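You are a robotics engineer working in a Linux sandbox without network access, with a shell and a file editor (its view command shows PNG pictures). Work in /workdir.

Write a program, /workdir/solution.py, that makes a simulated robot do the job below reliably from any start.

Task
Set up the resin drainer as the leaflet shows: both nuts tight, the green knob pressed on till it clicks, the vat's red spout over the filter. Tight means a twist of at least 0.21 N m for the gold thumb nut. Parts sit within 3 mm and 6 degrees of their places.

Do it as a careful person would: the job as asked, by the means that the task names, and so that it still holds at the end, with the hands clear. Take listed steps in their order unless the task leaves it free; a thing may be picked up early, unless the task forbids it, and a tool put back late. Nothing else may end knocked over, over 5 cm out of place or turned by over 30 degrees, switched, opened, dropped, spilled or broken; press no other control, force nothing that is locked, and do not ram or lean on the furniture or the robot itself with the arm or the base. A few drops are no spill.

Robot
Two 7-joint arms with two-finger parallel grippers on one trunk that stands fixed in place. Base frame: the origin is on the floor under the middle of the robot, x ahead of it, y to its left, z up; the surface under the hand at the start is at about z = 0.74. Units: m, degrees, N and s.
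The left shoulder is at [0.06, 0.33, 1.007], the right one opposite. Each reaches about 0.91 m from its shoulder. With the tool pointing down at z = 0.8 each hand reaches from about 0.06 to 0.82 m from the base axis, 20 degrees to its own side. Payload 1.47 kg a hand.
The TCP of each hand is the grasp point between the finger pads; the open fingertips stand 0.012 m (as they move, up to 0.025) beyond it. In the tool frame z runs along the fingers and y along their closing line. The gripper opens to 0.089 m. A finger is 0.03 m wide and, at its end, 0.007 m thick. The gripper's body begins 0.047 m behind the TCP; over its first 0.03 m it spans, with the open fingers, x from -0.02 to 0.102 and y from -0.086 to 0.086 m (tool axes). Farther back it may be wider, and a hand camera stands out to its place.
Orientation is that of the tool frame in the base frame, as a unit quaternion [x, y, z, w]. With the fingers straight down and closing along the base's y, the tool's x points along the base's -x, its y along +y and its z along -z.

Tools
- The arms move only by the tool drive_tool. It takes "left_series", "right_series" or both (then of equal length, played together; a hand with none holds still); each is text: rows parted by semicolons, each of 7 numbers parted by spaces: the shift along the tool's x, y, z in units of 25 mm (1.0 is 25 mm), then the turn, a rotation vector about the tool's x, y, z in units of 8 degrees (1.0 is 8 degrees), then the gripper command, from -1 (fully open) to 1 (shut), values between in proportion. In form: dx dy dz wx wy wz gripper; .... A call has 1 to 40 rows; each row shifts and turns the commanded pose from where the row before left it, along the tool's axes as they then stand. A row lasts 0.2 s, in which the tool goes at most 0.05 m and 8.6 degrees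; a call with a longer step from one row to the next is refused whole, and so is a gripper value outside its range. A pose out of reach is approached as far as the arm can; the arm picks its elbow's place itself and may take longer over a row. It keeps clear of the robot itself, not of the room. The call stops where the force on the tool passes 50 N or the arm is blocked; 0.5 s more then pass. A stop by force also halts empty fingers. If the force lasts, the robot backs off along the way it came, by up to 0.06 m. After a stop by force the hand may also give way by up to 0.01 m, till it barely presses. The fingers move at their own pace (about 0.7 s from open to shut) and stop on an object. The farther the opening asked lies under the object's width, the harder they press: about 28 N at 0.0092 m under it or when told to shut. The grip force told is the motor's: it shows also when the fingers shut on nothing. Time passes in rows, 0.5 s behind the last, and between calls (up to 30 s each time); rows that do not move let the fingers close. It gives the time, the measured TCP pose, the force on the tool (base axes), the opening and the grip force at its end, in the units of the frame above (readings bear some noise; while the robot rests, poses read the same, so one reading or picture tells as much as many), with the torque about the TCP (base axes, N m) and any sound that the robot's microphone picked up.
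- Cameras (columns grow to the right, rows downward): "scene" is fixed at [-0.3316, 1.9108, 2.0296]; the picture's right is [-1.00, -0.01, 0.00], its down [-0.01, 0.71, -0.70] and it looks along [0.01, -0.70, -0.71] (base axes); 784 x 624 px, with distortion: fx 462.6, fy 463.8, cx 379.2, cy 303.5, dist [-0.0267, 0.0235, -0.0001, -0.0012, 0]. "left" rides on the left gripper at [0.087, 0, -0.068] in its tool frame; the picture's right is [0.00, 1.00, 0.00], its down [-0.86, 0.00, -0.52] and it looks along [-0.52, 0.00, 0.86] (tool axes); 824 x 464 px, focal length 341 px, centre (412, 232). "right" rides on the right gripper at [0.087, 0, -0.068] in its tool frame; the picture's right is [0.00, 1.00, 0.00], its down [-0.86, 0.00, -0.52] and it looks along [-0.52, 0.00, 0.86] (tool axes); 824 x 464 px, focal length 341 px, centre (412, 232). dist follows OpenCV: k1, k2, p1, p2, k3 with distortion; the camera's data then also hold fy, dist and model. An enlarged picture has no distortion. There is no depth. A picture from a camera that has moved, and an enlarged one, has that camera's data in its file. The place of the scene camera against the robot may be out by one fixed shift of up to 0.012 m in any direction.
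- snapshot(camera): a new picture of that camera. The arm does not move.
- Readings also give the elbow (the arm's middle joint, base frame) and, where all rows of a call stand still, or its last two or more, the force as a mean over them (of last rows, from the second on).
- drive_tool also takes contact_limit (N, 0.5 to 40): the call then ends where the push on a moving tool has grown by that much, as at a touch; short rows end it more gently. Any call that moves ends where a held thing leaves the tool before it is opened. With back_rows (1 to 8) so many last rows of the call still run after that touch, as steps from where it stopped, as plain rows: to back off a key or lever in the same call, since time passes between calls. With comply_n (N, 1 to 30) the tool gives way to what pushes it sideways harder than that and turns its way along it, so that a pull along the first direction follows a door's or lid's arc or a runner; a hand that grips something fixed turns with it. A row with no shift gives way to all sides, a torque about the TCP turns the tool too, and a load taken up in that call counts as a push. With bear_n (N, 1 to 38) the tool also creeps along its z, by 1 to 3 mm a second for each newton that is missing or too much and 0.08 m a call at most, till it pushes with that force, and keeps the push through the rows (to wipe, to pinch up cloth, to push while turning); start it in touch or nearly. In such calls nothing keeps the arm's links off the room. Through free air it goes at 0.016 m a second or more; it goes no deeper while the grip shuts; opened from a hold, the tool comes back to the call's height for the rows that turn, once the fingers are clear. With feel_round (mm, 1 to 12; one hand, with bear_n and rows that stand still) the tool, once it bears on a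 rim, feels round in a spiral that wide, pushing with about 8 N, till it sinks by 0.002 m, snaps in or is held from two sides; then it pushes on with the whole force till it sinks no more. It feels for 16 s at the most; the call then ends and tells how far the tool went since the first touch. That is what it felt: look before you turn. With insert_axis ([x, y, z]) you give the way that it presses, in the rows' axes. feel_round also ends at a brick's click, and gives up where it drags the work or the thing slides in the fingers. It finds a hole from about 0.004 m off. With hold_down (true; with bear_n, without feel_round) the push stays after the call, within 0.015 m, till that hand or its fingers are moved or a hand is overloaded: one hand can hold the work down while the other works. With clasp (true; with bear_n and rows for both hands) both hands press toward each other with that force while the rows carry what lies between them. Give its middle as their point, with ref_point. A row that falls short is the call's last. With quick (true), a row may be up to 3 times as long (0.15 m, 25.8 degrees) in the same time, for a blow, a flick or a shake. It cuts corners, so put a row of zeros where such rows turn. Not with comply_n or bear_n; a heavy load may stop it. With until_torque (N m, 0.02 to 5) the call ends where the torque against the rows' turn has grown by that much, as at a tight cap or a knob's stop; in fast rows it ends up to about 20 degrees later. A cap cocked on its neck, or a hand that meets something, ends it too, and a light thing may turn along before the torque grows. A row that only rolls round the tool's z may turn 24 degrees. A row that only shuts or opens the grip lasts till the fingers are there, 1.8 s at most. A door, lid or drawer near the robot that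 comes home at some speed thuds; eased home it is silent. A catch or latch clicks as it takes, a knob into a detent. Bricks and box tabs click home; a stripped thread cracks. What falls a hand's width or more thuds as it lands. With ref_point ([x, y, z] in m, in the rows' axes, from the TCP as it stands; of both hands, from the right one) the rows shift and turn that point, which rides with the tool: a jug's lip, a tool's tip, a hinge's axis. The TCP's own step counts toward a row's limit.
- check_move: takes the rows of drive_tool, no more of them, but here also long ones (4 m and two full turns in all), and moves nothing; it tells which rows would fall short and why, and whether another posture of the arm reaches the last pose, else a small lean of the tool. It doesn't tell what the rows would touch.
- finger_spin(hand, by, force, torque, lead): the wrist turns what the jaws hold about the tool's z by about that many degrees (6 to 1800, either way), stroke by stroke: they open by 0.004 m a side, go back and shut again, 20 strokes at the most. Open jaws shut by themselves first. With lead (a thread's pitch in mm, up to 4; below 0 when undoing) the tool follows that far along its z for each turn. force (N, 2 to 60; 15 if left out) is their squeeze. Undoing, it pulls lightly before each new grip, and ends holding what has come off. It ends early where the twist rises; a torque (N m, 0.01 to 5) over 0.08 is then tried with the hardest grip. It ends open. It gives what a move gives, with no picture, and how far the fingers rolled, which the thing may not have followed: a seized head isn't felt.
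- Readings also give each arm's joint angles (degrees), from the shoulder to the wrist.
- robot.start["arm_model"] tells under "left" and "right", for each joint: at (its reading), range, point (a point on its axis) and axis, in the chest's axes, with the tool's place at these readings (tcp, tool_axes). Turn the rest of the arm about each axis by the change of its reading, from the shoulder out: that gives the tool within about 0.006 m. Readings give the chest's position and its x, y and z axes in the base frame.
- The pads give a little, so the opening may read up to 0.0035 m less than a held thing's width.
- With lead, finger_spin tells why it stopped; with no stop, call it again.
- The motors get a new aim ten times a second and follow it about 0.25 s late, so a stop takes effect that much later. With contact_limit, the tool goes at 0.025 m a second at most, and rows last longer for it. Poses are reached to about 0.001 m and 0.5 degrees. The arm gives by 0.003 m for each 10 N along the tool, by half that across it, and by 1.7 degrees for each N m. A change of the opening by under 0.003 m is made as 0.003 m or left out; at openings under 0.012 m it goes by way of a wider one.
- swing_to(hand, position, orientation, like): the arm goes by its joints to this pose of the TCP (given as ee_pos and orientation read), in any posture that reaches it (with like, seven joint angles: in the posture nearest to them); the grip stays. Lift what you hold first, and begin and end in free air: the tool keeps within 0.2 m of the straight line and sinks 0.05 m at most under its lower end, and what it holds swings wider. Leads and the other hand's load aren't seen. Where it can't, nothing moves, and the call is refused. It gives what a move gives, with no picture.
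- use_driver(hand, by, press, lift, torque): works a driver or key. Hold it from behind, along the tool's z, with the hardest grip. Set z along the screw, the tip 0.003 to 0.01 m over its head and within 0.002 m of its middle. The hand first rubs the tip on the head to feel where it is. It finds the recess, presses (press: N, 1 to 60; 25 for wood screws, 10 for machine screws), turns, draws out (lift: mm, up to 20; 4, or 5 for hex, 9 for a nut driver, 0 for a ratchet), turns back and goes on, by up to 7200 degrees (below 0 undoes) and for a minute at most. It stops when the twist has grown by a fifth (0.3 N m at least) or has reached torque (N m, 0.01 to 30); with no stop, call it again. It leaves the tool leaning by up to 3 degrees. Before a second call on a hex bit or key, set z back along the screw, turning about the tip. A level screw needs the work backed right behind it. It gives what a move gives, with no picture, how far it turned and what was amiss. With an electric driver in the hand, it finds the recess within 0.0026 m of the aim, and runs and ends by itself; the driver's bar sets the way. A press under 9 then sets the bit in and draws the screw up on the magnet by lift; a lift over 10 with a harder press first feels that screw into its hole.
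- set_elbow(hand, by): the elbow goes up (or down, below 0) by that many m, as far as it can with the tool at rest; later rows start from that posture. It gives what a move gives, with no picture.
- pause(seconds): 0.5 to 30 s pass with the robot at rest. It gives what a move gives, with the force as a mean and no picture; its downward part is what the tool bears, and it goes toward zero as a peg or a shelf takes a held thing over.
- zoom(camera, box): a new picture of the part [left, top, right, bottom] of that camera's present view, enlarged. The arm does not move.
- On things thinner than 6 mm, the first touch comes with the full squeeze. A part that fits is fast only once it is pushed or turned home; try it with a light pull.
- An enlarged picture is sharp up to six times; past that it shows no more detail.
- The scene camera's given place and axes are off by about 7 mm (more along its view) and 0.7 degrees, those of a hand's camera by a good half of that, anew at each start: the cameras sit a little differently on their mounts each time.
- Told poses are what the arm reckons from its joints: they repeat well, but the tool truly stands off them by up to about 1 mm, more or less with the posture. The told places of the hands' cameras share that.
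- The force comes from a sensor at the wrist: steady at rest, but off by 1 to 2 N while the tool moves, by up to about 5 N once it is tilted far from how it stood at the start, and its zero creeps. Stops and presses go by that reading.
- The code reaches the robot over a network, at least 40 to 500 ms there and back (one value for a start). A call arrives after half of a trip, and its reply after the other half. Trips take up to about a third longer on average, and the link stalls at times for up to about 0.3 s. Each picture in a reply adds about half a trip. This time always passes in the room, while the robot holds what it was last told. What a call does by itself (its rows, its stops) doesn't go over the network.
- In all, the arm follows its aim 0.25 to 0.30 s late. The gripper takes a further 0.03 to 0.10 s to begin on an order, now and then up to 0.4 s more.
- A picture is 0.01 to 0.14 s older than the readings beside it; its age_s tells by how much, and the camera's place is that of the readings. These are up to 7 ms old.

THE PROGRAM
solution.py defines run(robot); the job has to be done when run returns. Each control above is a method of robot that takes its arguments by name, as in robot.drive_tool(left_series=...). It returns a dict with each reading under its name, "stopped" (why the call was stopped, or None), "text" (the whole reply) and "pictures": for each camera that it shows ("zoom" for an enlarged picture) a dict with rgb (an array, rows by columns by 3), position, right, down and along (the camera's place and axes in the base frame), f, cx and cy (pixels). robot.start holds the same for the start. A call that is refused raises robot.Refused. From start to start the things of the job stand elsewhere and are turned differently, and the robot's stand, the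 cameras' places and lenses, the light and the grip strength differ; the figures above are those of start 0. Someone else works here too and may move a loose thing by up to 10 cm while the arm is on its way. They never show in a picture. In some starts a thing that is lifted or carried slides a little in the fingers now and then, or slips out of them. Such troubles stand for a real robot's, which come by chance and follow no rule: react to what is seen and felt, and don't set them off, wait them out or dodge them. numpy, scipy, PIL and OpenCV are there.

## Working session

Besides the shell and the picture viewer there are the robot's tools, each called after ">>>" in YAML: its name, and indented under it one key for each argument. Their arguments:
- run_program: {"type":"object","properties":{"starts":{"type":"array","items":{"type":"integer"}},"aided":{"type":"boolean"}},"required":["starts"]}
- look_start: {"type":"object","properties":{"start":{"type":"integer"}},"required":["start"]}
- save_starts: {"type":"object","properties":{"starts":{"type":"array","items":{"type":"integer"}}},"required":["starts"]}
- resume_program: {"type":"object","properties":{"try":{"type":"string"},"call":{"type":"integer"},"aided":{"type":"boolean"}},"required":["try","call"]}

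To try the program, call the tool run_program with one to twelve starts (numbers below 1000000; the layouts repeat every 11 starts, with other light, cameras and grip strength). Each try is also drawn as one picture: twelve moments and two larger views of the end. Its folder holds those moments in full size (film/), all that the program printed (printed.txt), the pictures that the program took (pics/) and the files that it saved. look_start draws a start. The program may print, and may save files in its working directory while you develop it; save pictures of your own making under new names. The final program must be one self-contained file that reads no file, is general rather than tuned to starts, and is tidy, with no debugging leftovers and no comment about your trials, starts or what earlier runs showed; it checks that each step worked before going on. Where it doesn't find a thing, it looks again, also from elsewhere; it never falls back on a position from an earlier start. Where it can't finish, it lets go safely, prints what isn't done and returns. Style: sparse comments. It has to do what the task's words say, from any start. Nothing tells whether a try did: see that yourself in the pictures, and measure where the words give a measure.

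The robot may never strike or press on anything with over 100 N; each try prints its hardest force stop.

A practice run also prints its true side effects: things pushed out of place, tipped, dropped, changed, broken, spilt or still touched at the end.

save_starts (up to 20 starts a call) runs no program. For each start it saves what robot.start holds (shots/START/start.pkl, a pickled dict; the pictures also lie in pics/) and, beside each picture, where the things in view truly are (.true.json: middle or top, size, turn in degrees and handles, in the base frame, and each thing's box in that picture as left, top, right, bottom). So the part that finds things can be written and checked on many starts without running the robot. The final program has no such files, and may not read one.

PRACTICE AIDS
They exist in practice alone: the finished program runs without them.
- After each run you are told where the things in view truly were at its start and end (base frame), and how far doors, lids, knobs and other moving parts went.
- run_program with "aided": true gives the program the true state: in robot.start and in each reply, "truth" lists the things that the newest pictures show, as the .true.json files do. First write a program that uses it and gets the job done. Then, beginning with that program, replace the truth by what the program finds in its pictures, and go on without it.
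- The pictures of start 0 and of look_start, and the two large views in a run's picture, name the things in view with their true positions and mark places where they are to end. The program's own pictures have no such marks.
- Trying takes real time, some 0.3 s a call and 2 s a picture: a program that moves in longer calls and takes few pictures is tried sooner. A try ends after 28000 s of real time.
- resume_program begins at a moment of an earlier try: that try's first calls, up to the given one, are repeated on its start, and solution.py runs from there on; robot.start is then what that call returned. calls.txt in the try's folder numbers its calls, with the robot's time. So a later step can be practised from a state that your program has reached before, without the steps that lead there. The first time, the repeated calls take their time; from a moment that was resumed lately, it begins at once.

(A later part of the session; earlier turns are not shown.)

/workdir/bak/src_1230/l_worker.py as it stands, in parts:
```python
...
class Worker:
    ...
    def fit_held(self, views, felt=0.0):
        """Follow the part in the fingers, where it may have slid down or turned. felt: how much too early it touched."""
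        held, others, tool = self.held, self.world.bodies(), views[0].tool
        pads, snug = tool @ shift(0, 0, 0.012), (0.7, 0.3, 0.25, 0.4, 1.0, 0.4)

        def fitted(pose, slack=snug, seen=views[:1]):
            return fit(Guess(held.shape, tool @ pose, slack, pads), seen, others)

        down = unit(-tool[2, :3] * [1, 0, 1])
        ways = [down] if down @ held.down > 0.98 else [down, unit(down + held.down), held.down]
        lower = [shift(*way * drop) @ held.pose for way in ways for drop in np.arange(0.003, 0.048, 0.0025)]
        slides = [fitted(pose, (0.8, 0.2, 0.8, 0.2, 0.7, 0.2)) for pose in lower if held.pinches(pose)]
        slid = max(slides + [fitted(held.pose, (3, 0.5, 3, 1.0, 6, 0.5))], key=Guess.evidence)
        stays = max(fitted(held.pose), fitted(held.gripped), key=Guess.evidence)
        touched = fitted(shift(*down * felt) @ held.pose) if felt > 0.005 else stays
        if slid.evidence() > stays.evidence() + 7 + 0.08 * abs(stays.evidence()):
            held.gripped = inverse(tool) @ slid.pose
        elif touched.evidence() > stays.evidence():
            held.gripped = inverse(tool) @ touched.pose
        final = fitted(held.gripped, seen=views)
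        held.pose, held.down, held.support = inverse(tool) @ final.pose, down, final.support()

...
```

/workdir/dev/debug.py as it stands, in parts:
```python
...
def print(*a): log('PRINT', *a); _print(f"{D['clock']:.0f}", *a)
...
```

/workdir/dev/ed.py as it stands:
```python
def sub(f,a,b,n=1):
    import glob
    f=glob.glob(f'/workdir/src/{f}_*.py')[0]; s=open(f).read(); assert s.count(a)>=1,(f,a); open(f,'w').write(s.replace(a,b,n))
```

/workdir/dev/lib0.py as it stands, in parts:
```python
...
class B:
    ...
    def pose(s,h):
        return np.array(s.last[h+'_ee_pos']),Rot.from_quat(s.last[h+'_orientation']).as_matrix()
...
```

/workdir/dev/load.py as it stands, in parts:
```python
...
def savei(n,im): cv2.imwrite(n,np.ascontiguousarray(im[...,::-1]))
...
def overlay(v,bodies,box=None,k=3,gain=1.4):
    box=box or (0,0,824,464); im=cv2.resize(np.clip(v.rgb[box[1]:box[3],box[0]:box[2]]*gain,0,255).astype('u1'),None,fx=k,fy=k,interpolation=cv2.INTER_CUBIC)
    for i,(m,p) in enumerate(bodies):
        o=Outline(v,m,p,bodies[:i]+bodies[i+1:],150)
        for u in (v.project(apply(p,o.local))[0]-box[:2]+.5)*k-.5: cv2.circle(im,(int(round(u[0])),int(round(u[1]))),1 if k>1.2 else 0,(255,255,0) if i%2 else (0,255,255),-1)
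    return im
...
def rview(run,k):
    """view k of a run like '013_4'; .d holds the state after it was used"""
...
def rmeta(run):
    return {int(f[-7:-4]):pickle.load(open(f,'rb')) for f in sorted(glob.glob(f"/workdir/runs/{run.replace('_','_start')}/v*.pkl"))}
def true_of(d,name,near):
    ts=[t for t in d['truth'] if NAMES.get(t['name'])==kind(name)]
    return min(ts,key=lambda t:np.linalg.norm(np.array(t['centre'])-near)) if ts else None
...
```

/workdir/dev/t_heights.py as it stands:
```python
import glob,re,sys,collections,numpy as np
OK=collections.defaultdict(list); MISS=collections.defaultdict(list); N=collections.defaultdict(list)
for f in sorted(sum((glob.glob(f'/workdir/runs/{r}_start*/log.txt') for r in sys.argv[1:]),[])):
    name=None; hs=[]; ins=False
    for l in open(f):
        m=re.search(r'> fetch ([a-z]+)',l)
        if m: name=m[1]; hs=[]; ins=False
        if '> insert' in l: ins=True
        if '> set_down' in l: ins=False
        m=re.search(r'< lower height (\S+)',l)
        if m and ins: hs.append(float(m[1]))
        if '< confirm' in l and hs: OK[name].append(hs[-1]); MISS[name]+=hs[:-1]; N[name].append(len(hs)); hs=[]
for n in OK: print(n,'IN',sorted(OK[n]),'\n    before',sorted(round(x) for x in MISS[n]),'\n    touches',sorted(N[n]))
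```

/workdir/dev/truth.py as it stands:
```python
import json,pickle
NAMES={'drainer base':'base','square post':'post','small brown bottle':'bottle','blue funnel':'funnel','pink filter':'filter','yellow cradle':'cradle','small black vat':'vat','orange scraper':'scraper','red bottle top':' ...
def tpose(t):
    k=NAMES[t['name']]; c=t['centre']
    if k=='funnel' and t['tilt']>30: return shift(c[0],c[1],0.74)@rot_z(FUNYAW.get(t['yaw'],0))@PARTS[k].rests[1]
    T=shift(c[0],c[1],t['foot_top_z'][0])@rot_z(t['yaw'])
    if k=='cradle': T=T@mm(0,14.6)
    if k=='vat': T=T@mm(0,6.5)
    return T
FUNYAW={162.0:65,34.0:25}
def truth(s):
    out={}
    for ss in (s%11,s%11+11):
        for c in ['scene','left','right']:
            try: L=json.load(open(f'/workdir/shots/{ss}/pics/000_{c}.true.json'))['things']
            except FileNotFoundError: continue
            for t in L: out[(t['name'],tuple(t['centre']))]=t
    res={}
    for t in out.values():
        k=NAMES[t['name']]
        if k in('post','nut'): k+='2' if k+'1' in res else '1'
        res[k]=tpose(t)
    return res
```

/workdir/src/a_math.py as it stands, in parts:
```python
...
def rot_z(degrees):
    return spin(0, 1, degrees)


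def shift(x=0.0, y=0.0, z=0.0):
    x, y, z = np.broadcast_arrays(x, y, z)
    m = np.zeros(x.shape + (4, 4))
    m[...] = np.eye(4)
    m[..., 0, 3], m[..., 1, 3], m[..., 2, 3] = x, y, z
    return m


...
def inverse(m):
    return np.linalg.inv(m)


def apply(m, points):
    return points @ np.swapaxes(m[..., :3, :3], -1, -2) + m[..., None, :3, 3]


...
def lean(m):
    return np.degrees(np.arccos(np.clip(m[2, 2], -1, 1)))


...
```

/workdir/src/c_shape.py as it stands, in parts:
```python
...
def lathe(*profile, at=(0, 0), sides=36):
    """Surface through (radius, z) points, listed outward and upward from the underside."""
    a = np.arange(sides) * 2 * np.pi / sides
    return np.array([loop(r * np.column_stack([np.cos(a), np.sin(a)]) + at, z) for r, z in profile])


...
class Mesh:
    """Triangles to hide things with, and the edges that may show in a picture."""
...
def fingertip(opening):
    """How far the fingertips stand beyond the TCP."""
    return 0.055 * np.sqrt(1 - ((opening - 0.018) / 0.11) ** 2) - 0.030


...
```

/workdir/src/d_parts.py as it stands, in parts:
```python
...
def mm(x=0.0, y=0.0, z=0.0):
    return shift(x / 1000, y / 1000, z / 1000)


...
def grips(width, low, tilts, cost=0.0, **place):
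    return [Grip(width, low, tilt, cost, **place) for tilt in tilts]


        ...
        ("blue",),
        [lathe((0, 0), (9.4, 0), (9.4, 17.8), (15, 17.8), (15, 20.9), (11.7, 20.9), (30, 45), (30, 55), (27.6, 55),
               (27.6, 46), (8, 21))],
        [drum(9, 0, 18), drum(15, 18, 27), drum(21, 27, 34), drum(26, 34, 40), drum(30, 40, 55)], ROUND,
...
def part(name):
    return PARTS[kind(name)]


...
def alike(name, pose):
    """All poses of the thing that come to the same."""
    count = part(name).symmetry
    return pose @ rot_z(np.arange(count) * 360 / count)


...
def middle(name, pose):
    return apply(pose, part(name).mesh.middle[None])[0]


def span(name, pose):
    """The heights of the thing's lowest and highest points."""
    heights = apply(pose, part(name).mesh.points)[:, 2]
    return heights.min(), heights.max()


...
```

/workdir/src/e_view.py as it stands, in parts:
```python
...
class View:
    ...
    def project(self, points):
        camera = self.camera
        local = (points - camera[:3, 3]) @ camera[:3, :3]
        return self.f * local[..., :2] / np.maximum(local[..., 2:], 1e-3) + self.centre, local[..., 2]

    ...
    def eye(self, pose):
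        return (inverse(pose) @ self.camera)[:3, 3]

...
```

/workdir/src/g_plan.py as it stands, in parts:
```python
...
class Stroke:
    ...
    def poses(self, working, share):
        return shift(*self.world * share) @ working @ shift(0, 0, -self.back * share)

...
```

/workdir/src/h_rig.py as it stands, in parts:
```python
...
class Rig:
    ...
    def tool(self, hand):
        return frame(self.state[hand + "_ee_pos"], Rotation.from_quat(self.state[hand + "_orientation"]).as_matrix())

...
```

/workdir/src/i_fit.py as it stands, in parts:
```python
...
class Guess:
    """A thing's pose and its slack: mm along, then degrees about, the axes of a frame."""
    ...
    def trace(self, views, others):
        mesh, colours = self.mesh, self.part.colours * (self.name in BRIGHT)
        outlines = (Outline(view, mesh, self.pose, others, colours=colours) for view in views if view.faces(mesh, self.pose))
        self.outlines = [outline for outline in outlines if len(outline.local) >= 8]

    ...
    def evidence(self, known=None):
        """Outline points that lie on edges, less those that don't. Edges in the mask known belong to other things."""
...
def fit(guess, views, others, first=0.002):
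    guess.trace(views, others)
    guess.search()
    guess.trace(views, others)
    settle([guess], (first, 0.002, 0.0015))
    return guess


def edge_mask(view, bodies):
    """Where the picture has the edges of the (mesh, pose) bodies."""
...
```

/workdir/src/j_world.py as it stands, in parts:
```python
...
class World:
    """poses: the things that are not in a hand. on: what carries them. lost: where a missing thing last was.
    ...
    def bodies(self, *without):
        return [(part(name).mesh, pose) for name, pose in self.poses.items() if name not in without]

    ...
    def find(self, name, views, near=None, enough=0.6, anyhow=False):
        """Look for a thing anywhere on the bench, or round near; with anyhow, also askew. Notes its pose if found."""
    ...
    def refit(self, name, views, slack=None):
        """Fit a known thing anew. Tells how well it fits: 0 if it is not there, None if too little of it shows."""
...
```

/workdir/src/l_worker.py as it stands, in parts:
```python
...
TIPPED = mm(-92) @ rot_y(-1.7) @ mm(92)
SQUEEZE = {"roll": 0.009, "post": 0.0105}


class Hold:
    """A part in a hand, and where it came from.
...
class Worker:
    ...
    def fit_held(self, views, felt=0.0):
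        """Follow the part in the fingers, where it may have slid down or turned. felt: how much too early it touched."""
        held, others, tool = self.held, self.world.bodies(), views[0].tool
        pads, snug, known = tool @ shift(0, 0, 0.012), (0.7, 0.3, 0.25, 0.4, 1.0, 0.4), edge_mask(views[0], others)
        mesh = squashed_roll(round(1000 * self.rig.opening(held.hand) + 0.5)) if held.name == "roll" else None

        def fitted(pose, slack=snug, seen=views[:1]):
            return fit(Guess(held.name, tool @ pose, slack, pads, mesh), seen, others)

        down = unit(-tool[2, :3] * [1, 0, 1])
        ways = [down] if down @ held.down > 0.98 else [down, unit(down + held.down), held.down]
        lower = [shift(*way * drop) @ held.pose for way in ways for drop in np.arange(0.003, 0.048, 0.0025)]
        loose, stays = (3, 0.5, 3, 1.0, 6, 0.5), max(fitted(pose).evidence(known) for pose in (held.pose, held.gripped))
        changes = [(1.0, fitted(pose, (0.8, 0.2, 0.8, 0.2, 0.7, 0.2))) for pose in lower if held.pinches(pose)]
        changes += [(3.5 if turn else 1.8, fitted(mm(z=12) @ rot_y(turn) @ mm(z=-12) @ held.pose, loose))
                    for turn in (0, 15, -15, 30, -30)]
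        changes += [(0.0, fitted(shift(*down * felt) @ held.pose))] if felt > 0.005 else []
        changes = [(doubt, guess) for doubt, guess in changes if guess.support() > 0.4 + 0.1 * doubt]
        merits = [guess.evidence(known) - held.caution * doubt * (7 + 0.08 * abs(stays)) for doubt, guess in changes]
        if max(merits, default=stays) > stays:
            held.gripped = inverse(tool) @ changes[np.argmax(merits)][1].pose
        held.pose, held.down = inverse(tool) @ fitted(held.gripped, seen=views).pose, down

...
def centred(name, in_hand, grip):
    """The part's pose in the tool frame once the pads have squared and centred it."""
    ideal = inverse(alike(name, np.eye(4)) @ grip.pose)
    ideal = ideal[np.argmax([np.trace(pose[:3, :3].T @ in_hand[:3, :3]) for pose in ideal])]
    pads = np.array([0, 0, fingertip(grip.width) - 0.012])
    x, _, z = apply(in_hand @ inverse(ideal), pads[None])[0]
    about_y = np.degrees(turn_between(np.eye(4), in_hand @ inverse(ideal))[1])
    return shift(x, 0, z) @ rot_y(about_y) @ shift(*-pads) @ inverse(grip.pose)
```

>>> run_program:
  starts: [53,56]
  aided: true

```text
start 53: the program ran to its end; ended at 1207 s after 748 calls; force stops 0; side effects: none; picture: runs/030_start53/film.png
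truly, at the start (base frame, m): drainer base middle [0.467, -0.081, 0.761], turned -15.0 degrees; square post middle [0.69, 0.281, 0.837], turned -81.0 degrees; square post middle [0.699, 0.217, 0.837], turned -81.0 degrees; small brown bottle middle [0.693, -0.062, 0.79], turned -166.0 degrees; blue funnel middle [0.728, 0.358, 0.767], turned -107.0 degrees; pink filter middle [0.478, 0.262, 0.759], turned -49.0 degrees; yellow cradle middle [0.427, -0.365, 0.769], turned -148.0 degrees; small black vat middle [0.702, -0.391, 0.754], turned -14.0 degrees; orange scraper middle [0.644, 0.084, 0.808], turned -81.0 degrees; red bottle top middle [0.495, 0.132, 0.749], turned 94.0 degrees; wooden spindle middle [0.769, -0.007, 0.812], turned -22.0 degrees; short paper roll middle [0.831, 0.334, 0.795], turned -174.0 degrees; gold thumb nut middle [0.651, -0.245, 0.747], turned -28.0 degrees; gold thumb nut middle [0.589, -0.616, 0.747], turned 64.0 degrees; green knob middle [0.818, 0.101, 0.749], turned 89.0 degrees
truly, at the end (base frame, m): drainer base middle [0.467, -0.081, 0.761], turned -15.0 degrees; square post middle [0.389, -0.018, 0.845], turned -107.0 degrees; square post middle [0.566, -0.066, 0.845], turned -107.0 degrees; small brown bottle middle [0.457, -0.12, 0.804], turned -92.0 degrees; blue funnel middle [0.458, -0.12, 0.863], turned 43.0 degrees; pink filter middle [0.457, -0.12, 0.883], turned -109.0 degrees; yellow cradle middle [0.475, -0.055, 0.945], turned -15.0 degrees; small black vat middle [0.477, -0.049, 0.966], turned -15.0 degrees; orange scraper middle [0.343, -0.089, 0.816], turned 165.0 degrees; red bottle top middle [0.389, -0.117, 0.763], turned 79.0 degrees; wooden spindle middle [0.553, -0.146, 0.825], turned -38.0 degrees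; short paper roll middle [0.553, -0.145, 0.825], turned 113.0 degrees; gold thumb nut middle [0.389, -0.018, 0.931], turned -38.0 degrees; gold thumb nut middle [0.566, -0.066, 0.931], turned 119.0 degrees; green knob middle [0.553, -0.146, 0.896], turned 60.0 degrees
180 the funnel is not where it was; trying again
405 the funnel is not where it was; trying again
1207 The drainer is set up.

start 56: the program ran to its end; ended at 1184 s after 740 calls; force stops 0; side effects: none; picture: runs/030_start56/film.png
truly, at the start (base frame, m): drainer base middle [0.654, -0.112, 0.761], turned -89.0 degrees; square post middle [0.599, 0.32, 0.837], turned -77.0 degrees; square post middle [0.614, 0.256, 0.837], turned -77.0 degrees; small brown bottle middle [0.743, 0.164, 0.79], turned -116.0 degrees; blue funnel middle [0.598, 0.402, 0.759], turned 162.0 degrees; pink filter middle [0.909, 0.3, 0.759], turned 156.0 degrees; yellow cradle middle [0.529, -0.397, 0.769], turned -64.0 degrees; small black vat middle [0.895, -0.112, 0.754], turned -74.0 degrees; orange scraper middle [0.568, 0.12, 0.808], turned -77.0 degrees; red bottle top middle [0.629, 0.443, 0.749], turned 176.0 degrees; wooden spindle middle [0.798, 0.29, 0.812], turned 175.0 degrees; short paper roll middle [0.469, 0.011, 0.795], turned 30.0 degrees; gold thumb nut middle [0.668, -0.625, 0.747], turned -87.0 degrees; gold thumb nut middle [0.699, -0.414, 0.747], turned -169.0 degrees; green knob middle [0.811, 0.026, 0.749], turned -7.0 degrees
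truly, at the end (base frame, m): drainer base middle [0.654, -0.112, 0.761], turned -89.0 degrees; square post middle [0.696, -0.203, 0.846], turned -91.0 degrees; square post middle [0.692, -0.019, 0.846], turned -90.0 degrees; small brown bottle middle [0.615, -0.113, 0.804], turned -161.0 degrees; blue funnel middle [0.615, -0.113, 0.863], turned -118.0 degrees; pink filter middle [0.615, -0.113, 0.883], turned 126.0 degrees; yellow cradle middle [0.68, -0.111, 0.945], turned -89.0 degrees; small black vat middle [0.686, -0.111, 0.965], turned -89.0 degrees; orange scraper middle [0.612, 0.005, 0.816], turned -89.0 degrees; red bottle top middle [0.598, -0.047, 0.763], turned 147.0 degrees; wooden spindle middle [0.617, -0.212, 0.825], turned 116.0 degrees; short paper roll middle [0.617, -0.212, 0.825], turned -29.0 degrees; gold thumb nut middle [0.696, -0.203, 0.932], turned -20.0 degrees; gold thumb nut middle [0.691, -0.019, 0.931], turned 169.0 degrees; green knob middle [0.617, -0.212, 0.896], turned -36.0 degrees
1184 The drainer is set up.
```

```bash
cd /workdir; python3 dev/lg.py 030_53 165 470 | cut -c1-170 | grep -v "refit.*base" | awk '/lower height/{printf "%s ", $5; next} {print}' | head -60; python3 dev/t_heights.py 030 | grep -A2 -E "^(funnel|knob)"; cat dev/t_find.py | cut -c1-220
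```

```text
0.2  170.0 < confirm spindle seat d[-0.1 -0.5 -0.1] 150.0deg
 170.0 > fetch funnel l g0(0) 0.6+0.3=1.0 to [ 0.46 -0.12]
 178.1 refit v46 funnel False [0.05] 287 tint 0.11 0.83 46 d[0. 0. 0.] 0.0deg T[-28.5 46.1 7.5] tilt 0.0/65
 178.1 faint v46 funnel tint 0.13 0.78 46
 178.1 < find funnel 1.03 [0.76 0.31 0.76] on None [0.35 1.09] T[-0.8 0.3 0.1] tilt 65.0/65
 180.0 PRINT the funnel is not where it was; trying again
 180.0 > fetch funnel l g20(-65) 13.7+0.5=16.4 ['post1' 'roll'] to [0.55 0.41]
 180.0 > fetch roll l g2(-15) 1.2+0.6=3.3 to [0.43 0.42]
0.7  211.2 > fetch funnel l g20(-65) 5.6+0.4=8.3 to [0.61 0.41]
-1.1  245.7 > search ==== funnel
 253.0 < find funnel 1.03 [0.59 0.42 0.76] on None [0 0.35 1.06 0.35 1.09 1.09] T[-0.7 0.9 1.1] tilt 65.2/65 [3s]
 264.8 < find funnel 1.05 [0.59 0.42 0.76] on None [0 0.26 1.08 0.34 1.08 1.07] T[-1.2 0.7 1.1] tilt 65.2/65 [3s]
 264.8 > fetch funnel l g4(-30) 1.7+0.5=2.2 to [ 0.46 -0.12]
 282.8 held v67 funnel [76 105] SLID d[-1.7 0. 1.3] 2.6deg T[2.6 3.8 0.9] tilt 67.2/65
 289.1 refit v68 bottle True [0.49] 65 tint 1.00 0.00 4 d[0. 0. 0.] 0.0deg T[-0.9 0.2 -0.3] tilt 0.2/0
 292.2 refit v69 bottle True [0.39] 267 tint 1.00 0.00 8 d[0. 0. 0.] 0.0deg T[-0.9 0.2 -0.3] tilt 0.2/0
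18.0 18.0 18.3 18.3 18.2 18.2 17.6  316.7 refit v71 bottle True [0.43] 61 tint 1.00 0.00 4 d[0. 0. 0.] 0.0deg T[-1. 0.1 -0.3] tilt 0.2/0
 319.6 refit v72 bottle True [0.36] 160 tint 1.00 0.00 6 d[0. 0. 0.] 0.0deg T[-1. 0.1 -0.3] tilt 0.2/0
18.8 18.5 18.5 18.5 18.5 18.4 18.2  344.2 refit v74 bottle False [0.31] 43 tint 1.00 0.00 4 d[0. 0. 0.] 0.0deg T[-0.9 0. -0.3] tilt 0.2/0
19.8 20.0 19.8 20.3 20.2 20.0 19.8  371.2 held v77 funnel [11 25] SLID d[-2.2 -0.3 3.5] 0.9deg T[-1.4 -4.9 -2.9] tilt 1.1/13
15.5 15.6 15.3 15.5 15.1 15.3 1.8  404.6 GONE v81 funnel tint 0.04 0.01 49
 404.6 PRINT the funnel is not where it was; trying again
 404.6 > search ==== funnel
 417.4 < find funnel 1.00 [ 0.43 -0.07 0.78] on None ASKEW [0.12 0.5 0 0 1.1 1.08] T[-1.9 0.6 1.4] tilt 64.1/65 [2s]
 433.0 < find funnel 1.03 [ 0.43 -0.07 0.77] on None ASKEW [0.1 0.43 0 0 1.1 1.11] T[-1.4 0.4 -0.4] tilt 65.0/65 [3s]
 433.0 > fetch funnel r g0(0) 0.8+0.4=2.1 to [0.35 0.18]
0.3  465.3 > fetch funnel r g2(-15) 0.8+0.3=1.1 to [ 0.46 -0.12]
funnel IN [0.4, 0.7] 
    before [17, 17, 18, 18, 18, 18, 18, 18, 18, 18, 18, 18, 19, 19, 19, 19, 19, 19, 19, 19, 21, 21, 22, 22, 22, 22, 22] 
    touches [1, 28]
--
knob IN [1.2, 1.3] 
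    before [10, 11, 11] 
    touches [1, 4]
# t_find.py RUNS [names] [-v]: replay the three-view searches of runs
exec(open('/workdir/dev/load.py').read())
import re
np.set_printoptions(precision=1)
JD=[]; _j=World.judge; _g=World.guesses
def guesses(self,*a):
    JD.clear()
    for c,h,g in _g(self,*a): JD.append(0); yield c,h,g
def judge(self,g,v):
    r=_j(self,g,v)
    if JD: JD[-1]=max(JD[-1],round(float(r),2))
    return r
World.guesses,World.judge=guesses,judge
def cases(run):
    """(name, view ids, near or None) for each search's first three views, and the close views if they follow"""
    folder=f"/workdir/runs/{run.replace('_','_start')}"; M=rmeta(run); ids=sorted(int(f.split('/v')[-1][:3]) for f in glob.glob(folder+'/v*_search.jpg'))
    n=0; out=[]; name=None; seen={}
    for l in open(folder+'/log.txt'):
        m=re.search(r'#(\d+)',l)
        if m: n=int(m[1])
        m=re.search(r'> search ==== (\w+)',l)
        if m: name,n0=m[1],n
        elif name and '< find' in l:
            vs=[k for k in ids if n0<M[k]['call']<=n+1]; n0=n+1
            if vs: out.append((name,vs))
        elif re.search(r'> (install|screw|press|finish|put_away|insert)',l): name=None
    return M,out
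def world_of(d,name):
    w=World(); w.poses={k:v for k,v in d['poses'].items() if k!=name}; w.placed=set(d['placed'])-{name}; w.on=dict(d['on']); w.low,w.high=d['low'],d['high']; return w
def truth_of(M,vs,name,w):
    ts=[t for k in vs for t in M[k]['truth'] if NAMES.get(t['name'])==kind(name)]
    ts=[t for t in ts if not any(kind(n)==kind(name) and np.linalg.norm(middle(n,p)-t['centre'])<0.012 for n,p in w.poses.items())]
    return ts[-1] if ts else None
if __name__=='__main__':
    only=[a for a in sys.argv[1:] if a[0].isalpha()]; most=int(([a[2:] for a in sys.argv if a[:2]=='-n'] or [4])[0])
    for run in [a for a in sys.argv[1:] if a[0].isdigit()]:
        M,cs=cases(run); count={}
        for name,vs in cs:
            if only and kind(name) not in only: continue
            d=M[vs[0]]; w=world_of(d,name); t=truth_of(M,vs,name,w); key=(name,t and tuple(np.round(t['centre'],2))); count[key]=count.get(key,0)+1
            if count[key]>most: continue
            views=[rview(run,k) for k in vs]; near=None
            if len(vs)<=3:
                A=sum(np.eye(3)-np.outer(v.camera[:3,2],v.camera[:3,2]) for v in views); near=np.linalg.lstsq(A,sum((np.eye(3)-np.outer(v.camera[:3,2],v.camera[:3,2]))@v.camera[:3,3] for v in views),rcond=None)[0]
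            w.lost[name]=shift(0.1,0.8,0.74); t0=time.process_time(); s=w.find(name,views,near,0.3,True)
            e=(middle(name,w.poses[name])-t['centre'])*1000 if t and s else None
            bad=(t is not None and (e is None or np.abs(e).max()>3.5 or min(abs(lean(w.poses[name])-t['tilt']),abs(180-lean(w.poses[name])-t['tilt'])+999*(name!='roll'))>5 or s<0.8)) or (t is None and s>0.6)
            if bad or '-v' in sys.argv: print('BAD' if bad else '   ',run,name,f'v{vs[0]}+{len(vs)}',f'{s:.2f}',w.on.get(name) or '','ASKEW'*bool(w.askew.get(name)),JD,e if t else 'unseen',t and s and f"tilt {lean(w.pose
            count['n']=count.get('n',0)+1
        print(run,count.get('n'),'cases')
```

```bash
cd /workdir && python3 dev/lg.py 030_53 264 405 -a | cut -c1-150 | grep -E "held|refit.*funnel|drive l 1 |release" ; cat > /tmp/v.py <<'EOF'
exec(open('/workdir/dev/load.py').read())
run='030_53'; M=rmeta(run); ims=[]
for k in (66,67,68,69,71,74):
    v=rview(run,k); d=M[k]
    b=[(part('funnel').mesh,v.tool@d['held'][1] if d['held'] else d['poses']['funnel']),(part('bottle').mesh,d['poses']['bottle'])]
    ims.append(overlay(v,b,(212,130,612,464),1.5,1.2))
savei('/tmp/m.png',np.vstack([np.hstack(ims[:2]),np.hstack(ims[2:4]),np.hstack(ims[4:])]))
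EOF
python3 /tmp/v.py | cut -c1-250
```

```text
 269.8 #166 drive l 1 p [651.8 390.6 897.4] F [0.1 0.0 0.0] w 76.1 0.0 q
 273.9 refit v64 funnel True [1.0] 239 tint 0.98 0.02 49 d[1.1 3.8 0. ] 9.3deg T[-0.1 4.5 1.1] tilt 65.6/65
 276.9 refit v65 funnel True [0.79] 302 tint 0.94 0.02 49 d[0.7 0.7 0. ] 1.9deg T[0.6 5.2 1.1] tilt 65.6/65
 279.2 refit v66 funnel True [0.78] 411 tint 0.93 0.02 54 d[-0.3 -1.4 -0. ] 3.3deg T[0.3 3.9 1.1] tilt 65.6/65
 280.7 #174 drive l 1 p [564.7 442.6 776.9] F [0.3 0.1 0.6] w 60.5 28.0 q
 282.8 held v67 funnel [76 105] SLID d[-1.7 0. 1.3] 2.6deg T[2.6 3.8 0.9] tilt 67.2/65
 289.1 held v68 funnel [35 37] d[0.1 0.3 0. ] 0.3deg T[-4.5 -1.6 -0.2] tilt 0.3/10
 292.2 held v69 funnel [31 34] d[ 0. -0.2 -0.5] 1.2deg T[-5.2 -1.1 -0.8] tilt 1.0/10
 316.7 held v71 funnel [27 23] d[-0.1 -0. 0.1] 0.3deg T[-4.3 -2.6 -0.1] tilt 0.1/9
 319.6 held v72 funnel [23 23] d[ 0.2 -0.1 -0.4] 0.6deg T[-4.7 -1.8 -0.1] tilt 0.8/9
 344.2 held v74 funnel [25 23] d[0.2 0.8 0. ] 0.9deg T[-3.5 -4.5 2. ] tilt 3.0/9
 347.1 held v75 funnel [44 68] d[-0.5 0. -0.5] 1.5deg T[-3.2 -3.6 1.6] tilt 1.4/11
 371.2 held v77 funnel [11 25] SLID d[-2.2 -0.3 3.5] 0.9deg T[-1.4 -4.9 -2.9] tilt 1.1/13
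 373.8 held v78 funnel [6 14] d[ 0. -0.5 -0. ] 0.2deg T[-1. -5.7 -3.3] tilt 0.2/13
 401.1 held v80 funnel [7 19] d[-0.2 -0.6 0.2] 0.4deg T[ 4.6 -9.4 -5. ] tilt 0.3/27
 401.1 > release ==
 402.8 #260 drive l 1 p [ 451.3 -117. 905.4] F [0.2 -0.6 -0.2] w 70.1 0.0 q
```

View /tmp/m.png

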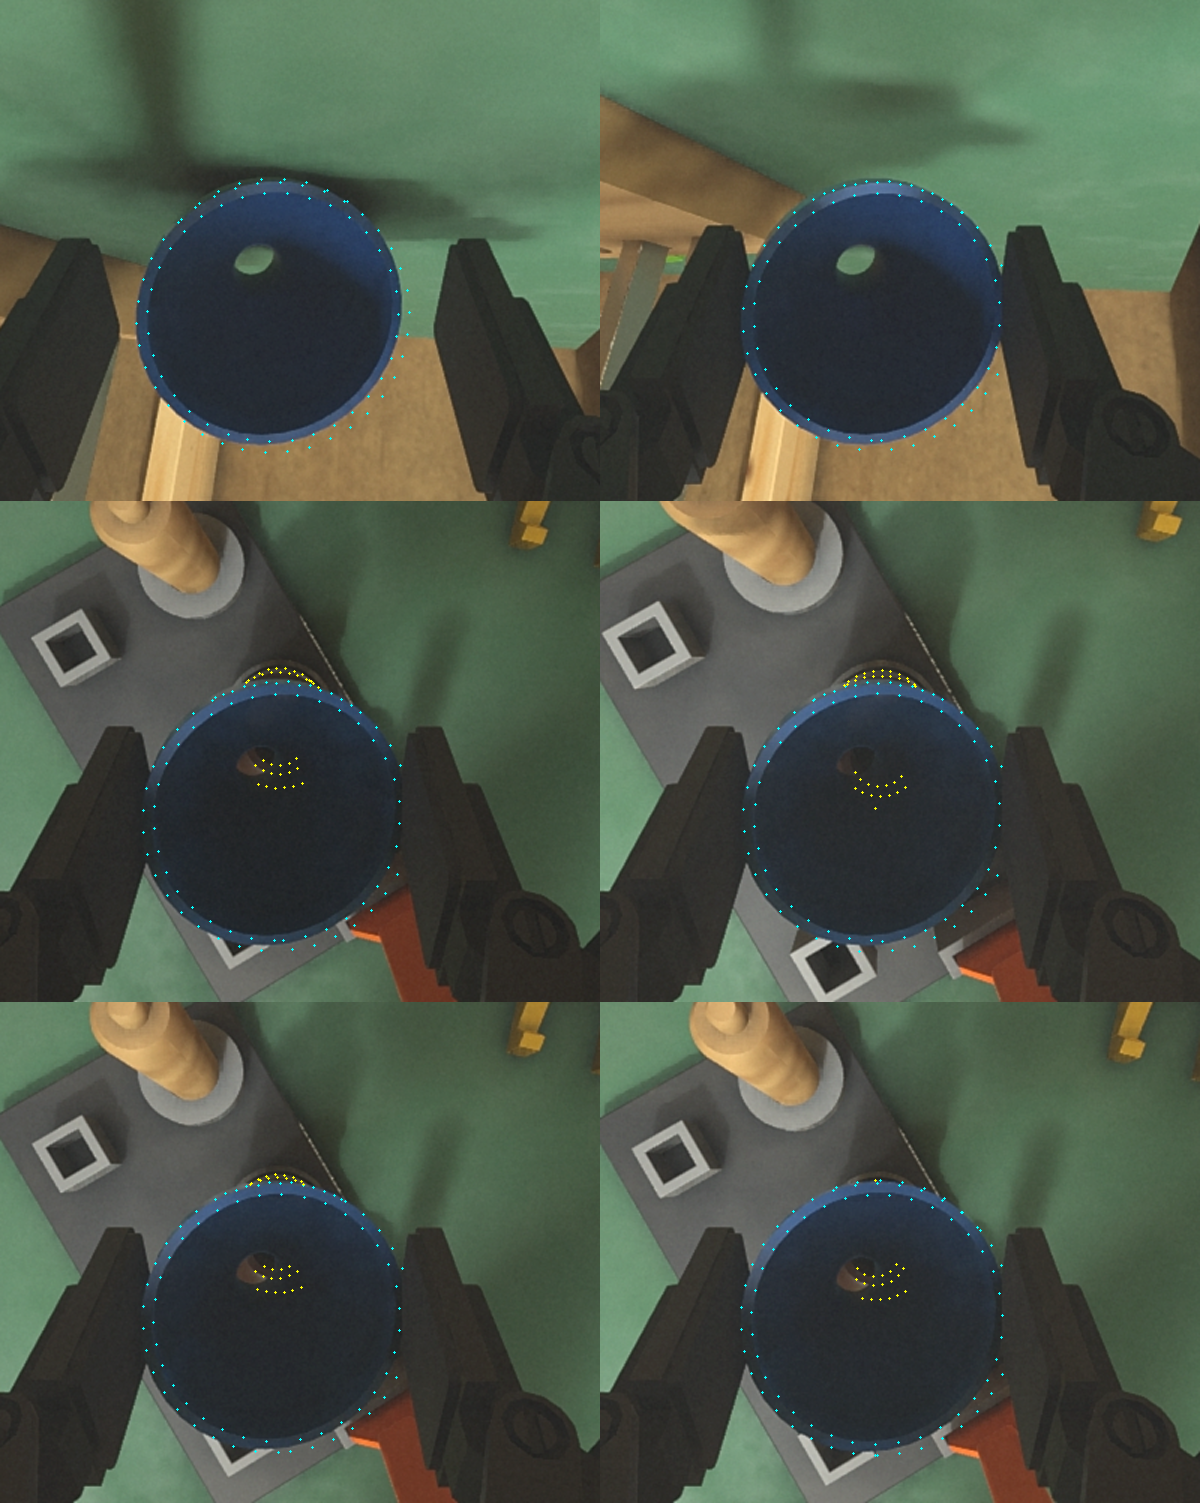

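```bash
cd /workdir && cat > /tmp/v.py <<'EOF'
exec(open('/workdir/dev/load.py').read())
def mk(r): return Mesh(lathe((r,0),(9.4,0),(9.4,17.8),(15,17.8),(15,20.9),(11.7,20.9),(30,45),(30,55),(27.6,55),(27.6,46),(r,21),(r,0)))
ims=[]
for run,k in (('030_53',66),('030_53',67),('029_56',61),('029_56',60)):
    M=rmeta(run); v=rview(run,k); d=M[k]; p=v.tool@d['held'][1] if d['held'] else d['poses']['funnel']
    res=[]
    for r in (5.5,6,6.5,7,7.5,8):
        m=mk(r); best=None
        for a in (0,-8,8):
            c=p@mm(z=50); q=shift(*c[:3,3])@rot_z(a)@shift(*-c[:3,3])@p
            g=fit(Guess('funnel',q,(3,3,3,4,4,4),c,m),[v],[]); g=fit(Guess('funnel',g.pose,(1,1,1,2,2,2),g.pose@mm(z=50),m),[v],[])
            if best is None or g.evidence()>best.evidence(): best=g
        res.append((best.evidence(),r,best))
    print(run,k,[(r,round(e),round(lean(g.pose),1)) for e,r,g in res]); g=max(res,key=lambda x:x[0])[2]
    t=true_of(d,'funnel',d['tool'][:3,3]); print((middle('funnel',g.pose)-t['centre'])*1000,t['tilt'])
    uv=v.project(middle('funnel',g.pose))[0].astype(int)
    ims.append(overlay(v,[(g.mesh,g.pose)],(uv[0]-100,uv[1]-80,uv[0]+100,uv[1]+120),3,1.8))
savei('/tmp/m.png',np.vstack([np.hstack(ims[:2]),np.hstack(ims[2:4])]))
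EOF
python3 /tmp/v.py | cut -c1-250; sed -n '/^def lathe/,/^$/p;/^class Mesh/,/def scatter/p' src/c_shape.py
```

```text
030_53 66 [(5.5, 202, np.float64(66.0)), (6, 202, np.float64(65.9)), (6.5, 202, np.float64(65.7)), (7, 207, np.float64(65.5)), (7.5, 213, np.float64(65.6)), (8, 214, np.float64(66.1))]
[ 0.58  -0.238  0.151] 65
030_53 67 [(5.5, 169, np.float64(66.0)), (6, 169, np.float64(66.0)), (6.5, 171, np.float64(65.9)), (7, 175, np.float64(65.5)), (7.5, 182, np.float64(65.3)), (8, 180, np.float64(65.7))]
[ 0.692 -0.119 -0.498] 65
029_56 61 [(5.5, 178, np.float64(68.5)), (6, 180, np.float64(67.5)), (6.5, 183, np.float64(66.5)), (7, 184, np.float64(66.0)), (7.5, 183, np.float64(65.8)), (8, 179, np.float64(66.4))]
[0.725 0.414 0.155] 66
029_56 60 [(5.5, 130, np.float64(67.9)), (6, 132, np.float64(66.7)), (6.5, 136, np.float64(66.1)), (7, 135, np.float64(65.8)), (7.5, 134, np.float64(65.5)), (8, 132, np.float64(65.5))]
[ 1.145 -0.086  0.501] 65
def lathe(*profile, at=(0, 0), sides=36):
    """Surface through (radius, z) points, listed outward and upward from the underside."""
    a = np.arange(sides) * 2 * np.pi / sides
    return np.array([loop(r * np.column_stack([np.cos(a), np.sin(a)]) + at, z) for r, z in profile])

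class Mesh:
    """Triangles to hide things with, and the edges that may show in a picture."""

    def __init__(self, *pieces):
        triangles, edges, sides = [], [], []
        for a in pieces:
            a = a / 1000.0
            b = np.roll(a, -1, axis=1)
            normal = unit(np.cross(b[1:] - a[:-1], a[1:] - b[:-1]))
            triangles += [np.stack([a[:-1], b[:-1], b[1:]], 2), np.stack([a[:-1], b[1:], a[1:]], 2)]
            edges += [np.stack([a[1:-1], b[1:-1]], 2), np.stack([a[:-1], a[1:]], 2)]
            sides += [np.stack([normal[:-1], normal[1:]], 2), np.stack([np.roll(normal, 1, axis=1), normal], 2)]
        triangles, self.edges, self.sides = (np.concatenate([v.reshape(-1, *v.shape[2:]) for v in group])
                                             for group in (triangles, edges, sides))
        normals = np.cross(triangles[:, 1] - triangles[:, 0], triangles[:, 2] - triangles[:, 0])
        areas = np.linalg.norm(normals, axis=1)
        self.triangles, self.normals, self.areas = triangles[areas > 1e-9], unit(normals[areas > 1e-9]), areas[areas > 1e-9]
        self.sharp = (self.sides[:, 0] * self.sides[:, 1]).sum(1) < 0.75
        self.points = np.unique(self.triangles.reshape(-1, 3).round(5), axis=0)
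        self.middle = (self.points.min(0) + self.points.max(0)) / 2
        self.radius = np.linalg.norm(self.points - self.middle, axis=1).max()

    def facing(self, eye):
        """Triangles that face the eye and edges that show to it."""
        front = ((eye - self.edges[:, :1]) * self.sides).sum(2) > 0
        shown = (front[:, 0] != front[:, 1]) | (self.sharp & front[:, 0])
        return self.triangles[((eye - self.triangles[:, 0]) * self.normals).sum(1) > 0], np.flatnonzero(shown)

    def scatter(self, count):
```

```bash
cd /workdir && cat > /tmp/e1.py <<'EOF'
exec(open('/workdir/dev/ed.py').read())
sub('d','''        [lathe((0, 0), (9.4, 0), (9.4, 17.8), (15, 17.8), (15, 20.9), (11.7, 20.9), (30, 45), (30, 55), (27.6, 55),
               (27.6, 46), (8, 21))],''','''        [lathe((7.4, 0), (9.4, 0), (9.4, 17.8), (15, 17.8), (15, 20.9), (11.7, 20.9), (30, 45), (30, 55), (27.6, 55),
               (27.6, 46), (7.4, 20.5), (7.4, 0))],''')
sub('l','''SQUEEZE = {"roll": 0.009, "post": 0.0105}
''','''SQUEEZE = {"roll": 0.009, "post": 0.0105}
# These are held by a rim that is too short for the pads to square.
RIMMED = ("funnel", "filter")
''')
sub('l','''    ideal = inverse(alike(name, np.eye(4)) @ grip.pose)
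    ideal = ideal[np.argmax([np.trace(pose[:3, :3].T @ in_hand[:3, :3]) for pose in ideal])]
    pads = np.array([0, 0, fingertip(grip.width) - 0.012])
''','''    pads = np.array([0, 0, fingertip(grip.width) - 0.012])
    if name in RIMMED:
        on_axis = apply(inverse(in_hand), pads[None]) * Z
        return shift(0, -apply(in_hand, on_axis)[0, 1], 0) @ in_hand
    ideal = inverse(alike(name, np.eye(4)) @ grip.pose)
    ideal = ideal[np.argmax([np.trace(pose[:3, :3].T @ in_hand[:3, :3]) for pose in ideal])]
''')
sub('l','''        pads, snug, known = tool @ shift(0, 0, 0.012), (0.7, 0.3, 0.25, 0.4, 1.0, 0.4), edge_mask(views[0], others)
''','''        pads, known = tool @ shift(0, 0, 0.012), edge_mask(views[0], others)
        skew = 4 if held.name in RIMMED and lean(held.origin) > 10 else 1
        snug, loose = (0.7, 0.3, 0.25, 0.4 * skew, 1.0, 0.4 * skew), (3, 0.5, 3, skew, 6, 0.5 + skew / 2)
''')
sub('l','''        loose, stays = (3, 0.5, 3, 1.0, 6, 0.5), max(fitted''','''        stays = max(fitted''')
EOF
python3 /tmp/e1.py; cat > dev/t_lying.py <<'EOF'
# replay reach + hold of funnels/filters that lay on their side
exec(open('/workdir/dev/load.py').read())
import types
np.set_printoptions(precision=0)
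for run in [a for a in sys.argv[1:] if a[0].isdigit()]:
    M=rmeta(run); ks=sorted(M)
    for i,k in enumerate(ks):
        d=M[k]
        if not d['held'] or d['held'][0] not in RIMMED or M[ks[i-1]]['held'] or i<5: continue
        n,_,g=d['held']; pre=ks[i-3:i]
        if n not in M[ks[i-4]]['poses'] and n not in M[pre[0]]['poses']: continue
        p0=M[ks[i-4]]['poses'].get(n,M[pre[0]]['poses'].get(n))
        if not 10<lean(p0)<170: continue
        w=World(); w.poses=dict(M[pre[0]]['poses']); w.poses[n]=p0; out=[]
        def err(d,p):
            t=true_of(d,n,d['tool'][:3,3]); return f"{np.linalg.norm(middle(n,p)-t['centre'])*1000:.0f}/{lean(p)-t['tilt']:.0f}" if t else '-'
        for j in pre:
            if '-old' in sys.argv: w.poses[n]=M[j]['poses'][n]
            else: w.refit(n,[rview(run,j)])
            out.append(err(M[j],w.poses[n]))
        grip=part(n).grips[g]; tool=shift(0,0,-0.049)@d['tool']
        pose=centred(n,inverse(tool)@w.poses[n],grip); old=centred(n,inverse(tool)@M[pre[-1]]['poses'][n],grip)
        h=Hold(n,d['hand'],grip,pose,d['opening'],w.poses[n],None); out.append('|'); was=[]
        for j in ks[i:i+5]:
            e=M[j]
            if not e['held']: break
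            if e['f']>360: continue
            x=Worker.__new__(Worker); x.world=World(); x.world.poses=e['poses']; x.held=h; x.rig=types.SimpleNamespace(opening=lambda h:0)
            views=[rview(run,j)]+([rview(run,j+1)] if j+1 in M and M[j+1]['f']>360 else []); g0=h.gripped; x.fit_held(views)
            out.append(err(e,e['tool']@h.pose)+'S'*(g0 is not h.gripped)); was.append(err(e,e['tool']@e['held'][1]))
        print(run,n,k,grip.tilt,' '.join(out),'   was',' '.join(was))
EOF
export OMP_NUM_THREADS=1; (timeout 560 python3 dev/t_lying.py 024_12 024_18 025_23 025_29 026_34 029_48 029_51 029_56 030_53 030_56 > /tmp/a.txt 2>&1 &  timeout 560 python3 dev/t_lying.py 027_38 027_39 027_40 027_41 027_42 027_43 028_41 028_43 028_45 028_46 028_47 029_52 > /tmp/b.txt 2>&1; wait); cut -c1-200 /tmp/a.txt /tmp/b.txt
```

```text
024_18 funnel 46 -30 3/0 5/0 5/0 | 5/1S 3/0S 3/-0    was 5/-2 3/-3 3/-3
025_23 funnel 61 -30 1/0 1/0 1/0 | 0/-0 1/-1 0/-0 0/-1    was 0/-0 0/-1 0/-1 0/-1
025_29 funnel 46 -30 2/0 2/0 2/0 | 4/3 1/1 2/-0 1/1    was 3/0 2/-2 2/-3 2/-1
026_34 funnel 72 -45 1/0 1/0 3/1 | 2/0 2/6 2/4 5/4    was 3/1 2/-3 2/-3 2/-4
029_48 funnel 58 15 0/0 1/0 0/0 | 1/-1 2/-1 2/-1    was 1/-1 1/-1 1/-1
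029_51 funnel 55 -30 2/0 2/0 2/0 | 1/0 2/1 1/-0    was 1/-0 2/-0 1/-0
029_56 funnel 61 -45 1/0 1/0 2/0 | 1/-0S 2/-2 1/-2 2/-3    was 2/0 3/-4 2/-4 2/-4
030_53 funnel 56 -65 1/0 1/0 1/0 | 19/-0 9/-3S    was 1/1 1/-0
030_53 funnel 67 -30 5/1 5/1 4/1 | 1/0S 1/-0 2/-1 1/0    was 5/2 5/-10 5/-9 5/-9
030_53 funnel 91 0 3/-0 3/0 2/0 | 7/-0 4/1S    was 2/1 2/-1
030_56 funnel 61 -45 1/0 1/0 2/0 | 2/2S 1/-1 1/-1 1/-1    was 3/4 2/-6 2/-5 2/-6
027_38 funnel 86 -65 1/0 1/0 1/0 | 2/1 2/-2 1/-0    was 1/1 2/-1 1/-1
027_40 funnel 94 -30 2/0 5/0 4/0 | 1/1S    was 3/2
028_45 funnel 79 15 1/0 1/0 1/0 | 1/0 1/0 1/-0    was 1/-0 1/0 1/-0
029_52 funnel 57 15 3/-0 3/-0 3/-0 | 2/-0 2/0    was 2/-0 1/0
```

```bash
cd /workdir && sed -i "s/tool=shift(0,0,-0.049)@d\['tool'\]/tool=shift(0,0,M[pre[-1]]['tool'][2,3]-d['tool'][2,3])@d['tool']/" dev/t_lying.py && cat > /tmp/v.py <<'EOF'
exec(open('/workdir/dev/load.py').read())
ims=[]
for run,k in (('030_53',64),('024_18',44),('027_40',92)):
    M=rmeta(run); v=rview(run,k); d=M[k]; p=M[k-1]['poses'].get('funnel'); m=part('funnel').mesh
    t=true_of(d,'funnel',d['tool'][:3,3])
    if p is None:
        w=World(); w.poses={a:b for a,b in M[k-1]['poses'].items()}; w.low,w.high=d['low'],d['high']; w.lost['funnel']=None
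        w.find('funnel',[rview(run,j) for j in range(k-3,k)],np.array(t['centre']),0.5,True); p=w.poses['funnel']
    others=[(part(n).mesh,q) for n,q in d['poses'].items() if n!='funnel']
    out=[]
    for a in range(-15,16,3):
        c=apply(p,np.array([[0,0,.055]]))[0]; q=shift(*c)@rot_z(a)@shift(*-c)@p
        g=fit(Guess('funnel',q,(2.5,2.5,0,0,0,0.3),shift(*c)),[v],others); out.append((a,round(g.evidence()),round(np.linalg.norm(middle('funnel',g.pose)-t['centre'])*1000)))
    print(run,out)
    uv=v.project(middle('funnel',p))[0].astype(int); box=(uv[0]-80,uv[1]-70,uv[0]+80,uv[1]+80)
    ims.append(np.hstack([overlay(v,[(m,q)],box,2.6,1.6) for q in (p,d['poses']['funnel'])]))
savei('/tmp/m.png',np.vstack(ims))
EOF
python3 /tmp/v.py | cut -c1-250
```

```text
030_53 [(-15, 125, 7), (-12, 105, 5), (-9, 94, 4), (-6, 85, 3), (-3, 83, 3), (0, 83, 2), (3, 87, 3), (6, 95, 3), (9, 110, 4), (12, 126, 5), (15, 116, 6)]
024_18 [(-15, 78, 3), (-12, 42, 6), (-9, 44, 4), (-6, 53, 4), (-3, 54, 4), (0, 51, 4), (3, 84, 4), (6, 101, 5), (9, 116, 6), (12, 110, 7), (15, 87, 10)]
027_40 [(-15, 79, 5), (-12, 34, 7), (-9, 58, 3), (-6, 45, 6), (-3, 50, 5), (0, 53, 5), (3, 76, 3), (6, 93, 4), (9, 110, 5), (12, 114, 6), (15, 88, 8)]
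```

View /tmp/m.png

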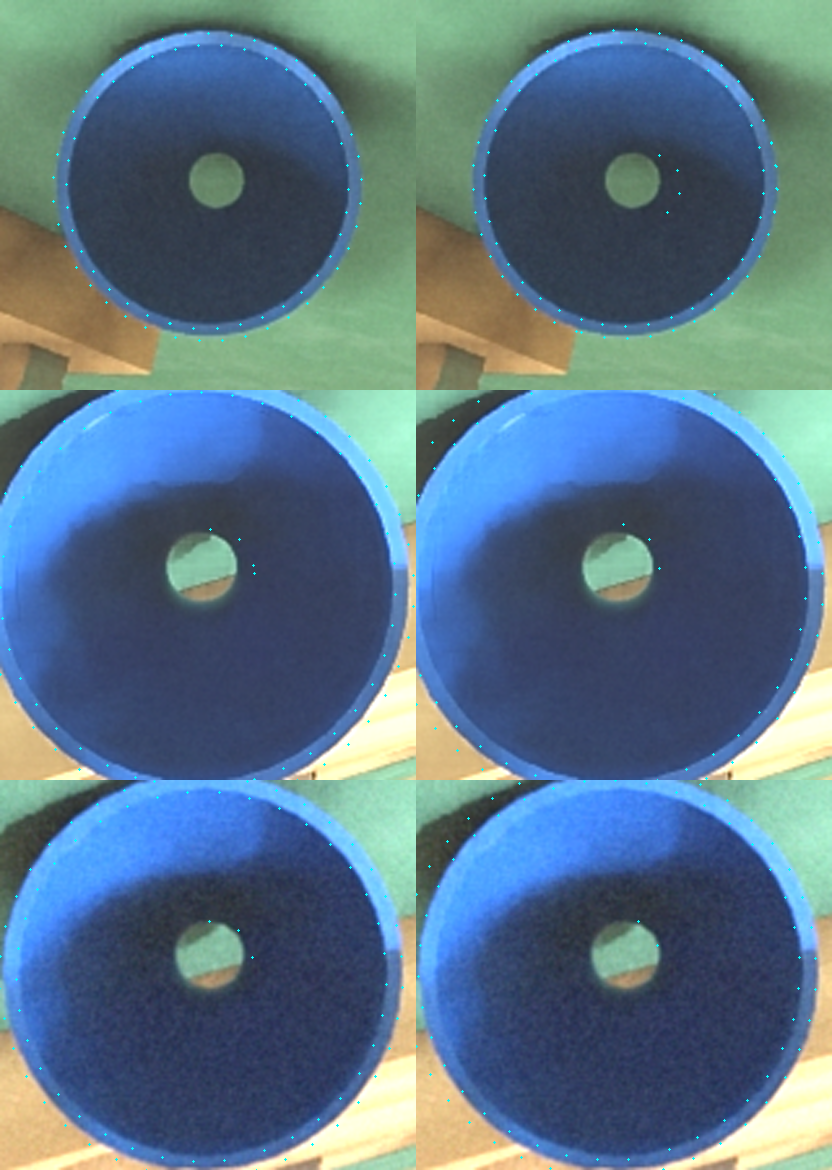

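```bash
cd /workdir && cat > /tmp/e1.py <<'EOF'
exec(open('/workdir/dev/ed.py').read())
sub('d','''        [lathe((7.4, 0), (9.4, 0), (9.4, 17.8), (15, 17.8), (15, 20.9), (11.7, 20.9), (30, 45), (30, 55), (27.6, 55),
               (27.6, 46), (7.4, 20.5), (7.4, 0))],''','''        [lathe((7.4, 9), (7.4, 0), (9.4, 0), (9.4, 17.8), (15, 17.8), (15, 20.9), (11.7, 20.9), (30, 45), (30, 55),
               (27.6, 55), (27.6, 46), (7.4, 20.5), (7.4, 9))],''')
EOF
python3 /tmp/e1.py; python3 /tmp/v.py | cut -c1-250; cat > /tmp/v2.py <<'EOF'
exec(open('/workdir/dev/load.py').read())
ims=[]; m=part('funnel').mesh
for run,ks in (('030_53',(61,62,63)),('030_53',(86,87,88))):
    M=rmeta(run); vs=[rview(run,k) for k in ks]; d=M[ks[-1]]; t=true_of(d,'funnel',d['tool'][:3,3])
    w=World(); w.poses=dict(d['poses']); w.low,w.high=d['low'],d['high']; w.lost['funnel']=None
    w.find('funnel',vs,np.array(t['centre']),0.5,True); p=w.poses['funnel']
    g=fit(Guess('funnel',p,(1,1,1,2,2,2),p@mm(z=27)),vs,w.bodies('funnel')); p=g.pose
    print(run,(middle('funnel',p)-t['centre'])*1000,lean(p),span('funnel',p))
    row=[]
    for v in vs:
        uv=v.project(middle('funnel',p))[0].astype(int); row.append(overlay(v,[(m,p)],(uv[0]-55,uv[1]-55,uv[0]+55,uv[1]+55),4,1.6))
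    ims.append(np.hstack(row))
savei('/tmp/m.png',np.vstack(ims))
EOF
python3 /tmp/v2.py
```

```text
030_53 [(-15, 121, 7), (-12, 100, 5), (-9, 91, 4), (-6, 81, 3), (-3, 78, 3), (0, 94, 2), (3, 86, 3), (6, 91, 3), (9, 102, 4), (12, 120, 5), (15, 112, 6)]
024_18 [(-15, 72, 3), (-12, 35, 6), (-9, 37, 4), (-6, 46, 4), (-3, 62, 4), (0, 49, 4), (3, 79, 4), (6, 96, 5), (9, 111, 6), (12, 106, 7), (15, 85, 10)]
027_40 [(-15, 73, 5), (-12, 30, 7), (-9, 37, 6), (-6, 37, 6), (-3, 48, 5), (0, 54, 5), (3, 72, 3), (6, 90, 4), (9, 105, 5), (12, 109, 6), (15, 88, 8)]
030_53 [-1.058  0.503 -0.21 ] 65.19404573717651 (np.float64(0.7387359417118745), np.float64(0.7975084144921913))
030_53 [-1.335 -0.021  1.045] 63.98827526242416 (np.float64(0.7545400770318657), np.float64(0.8140557021035022))
```

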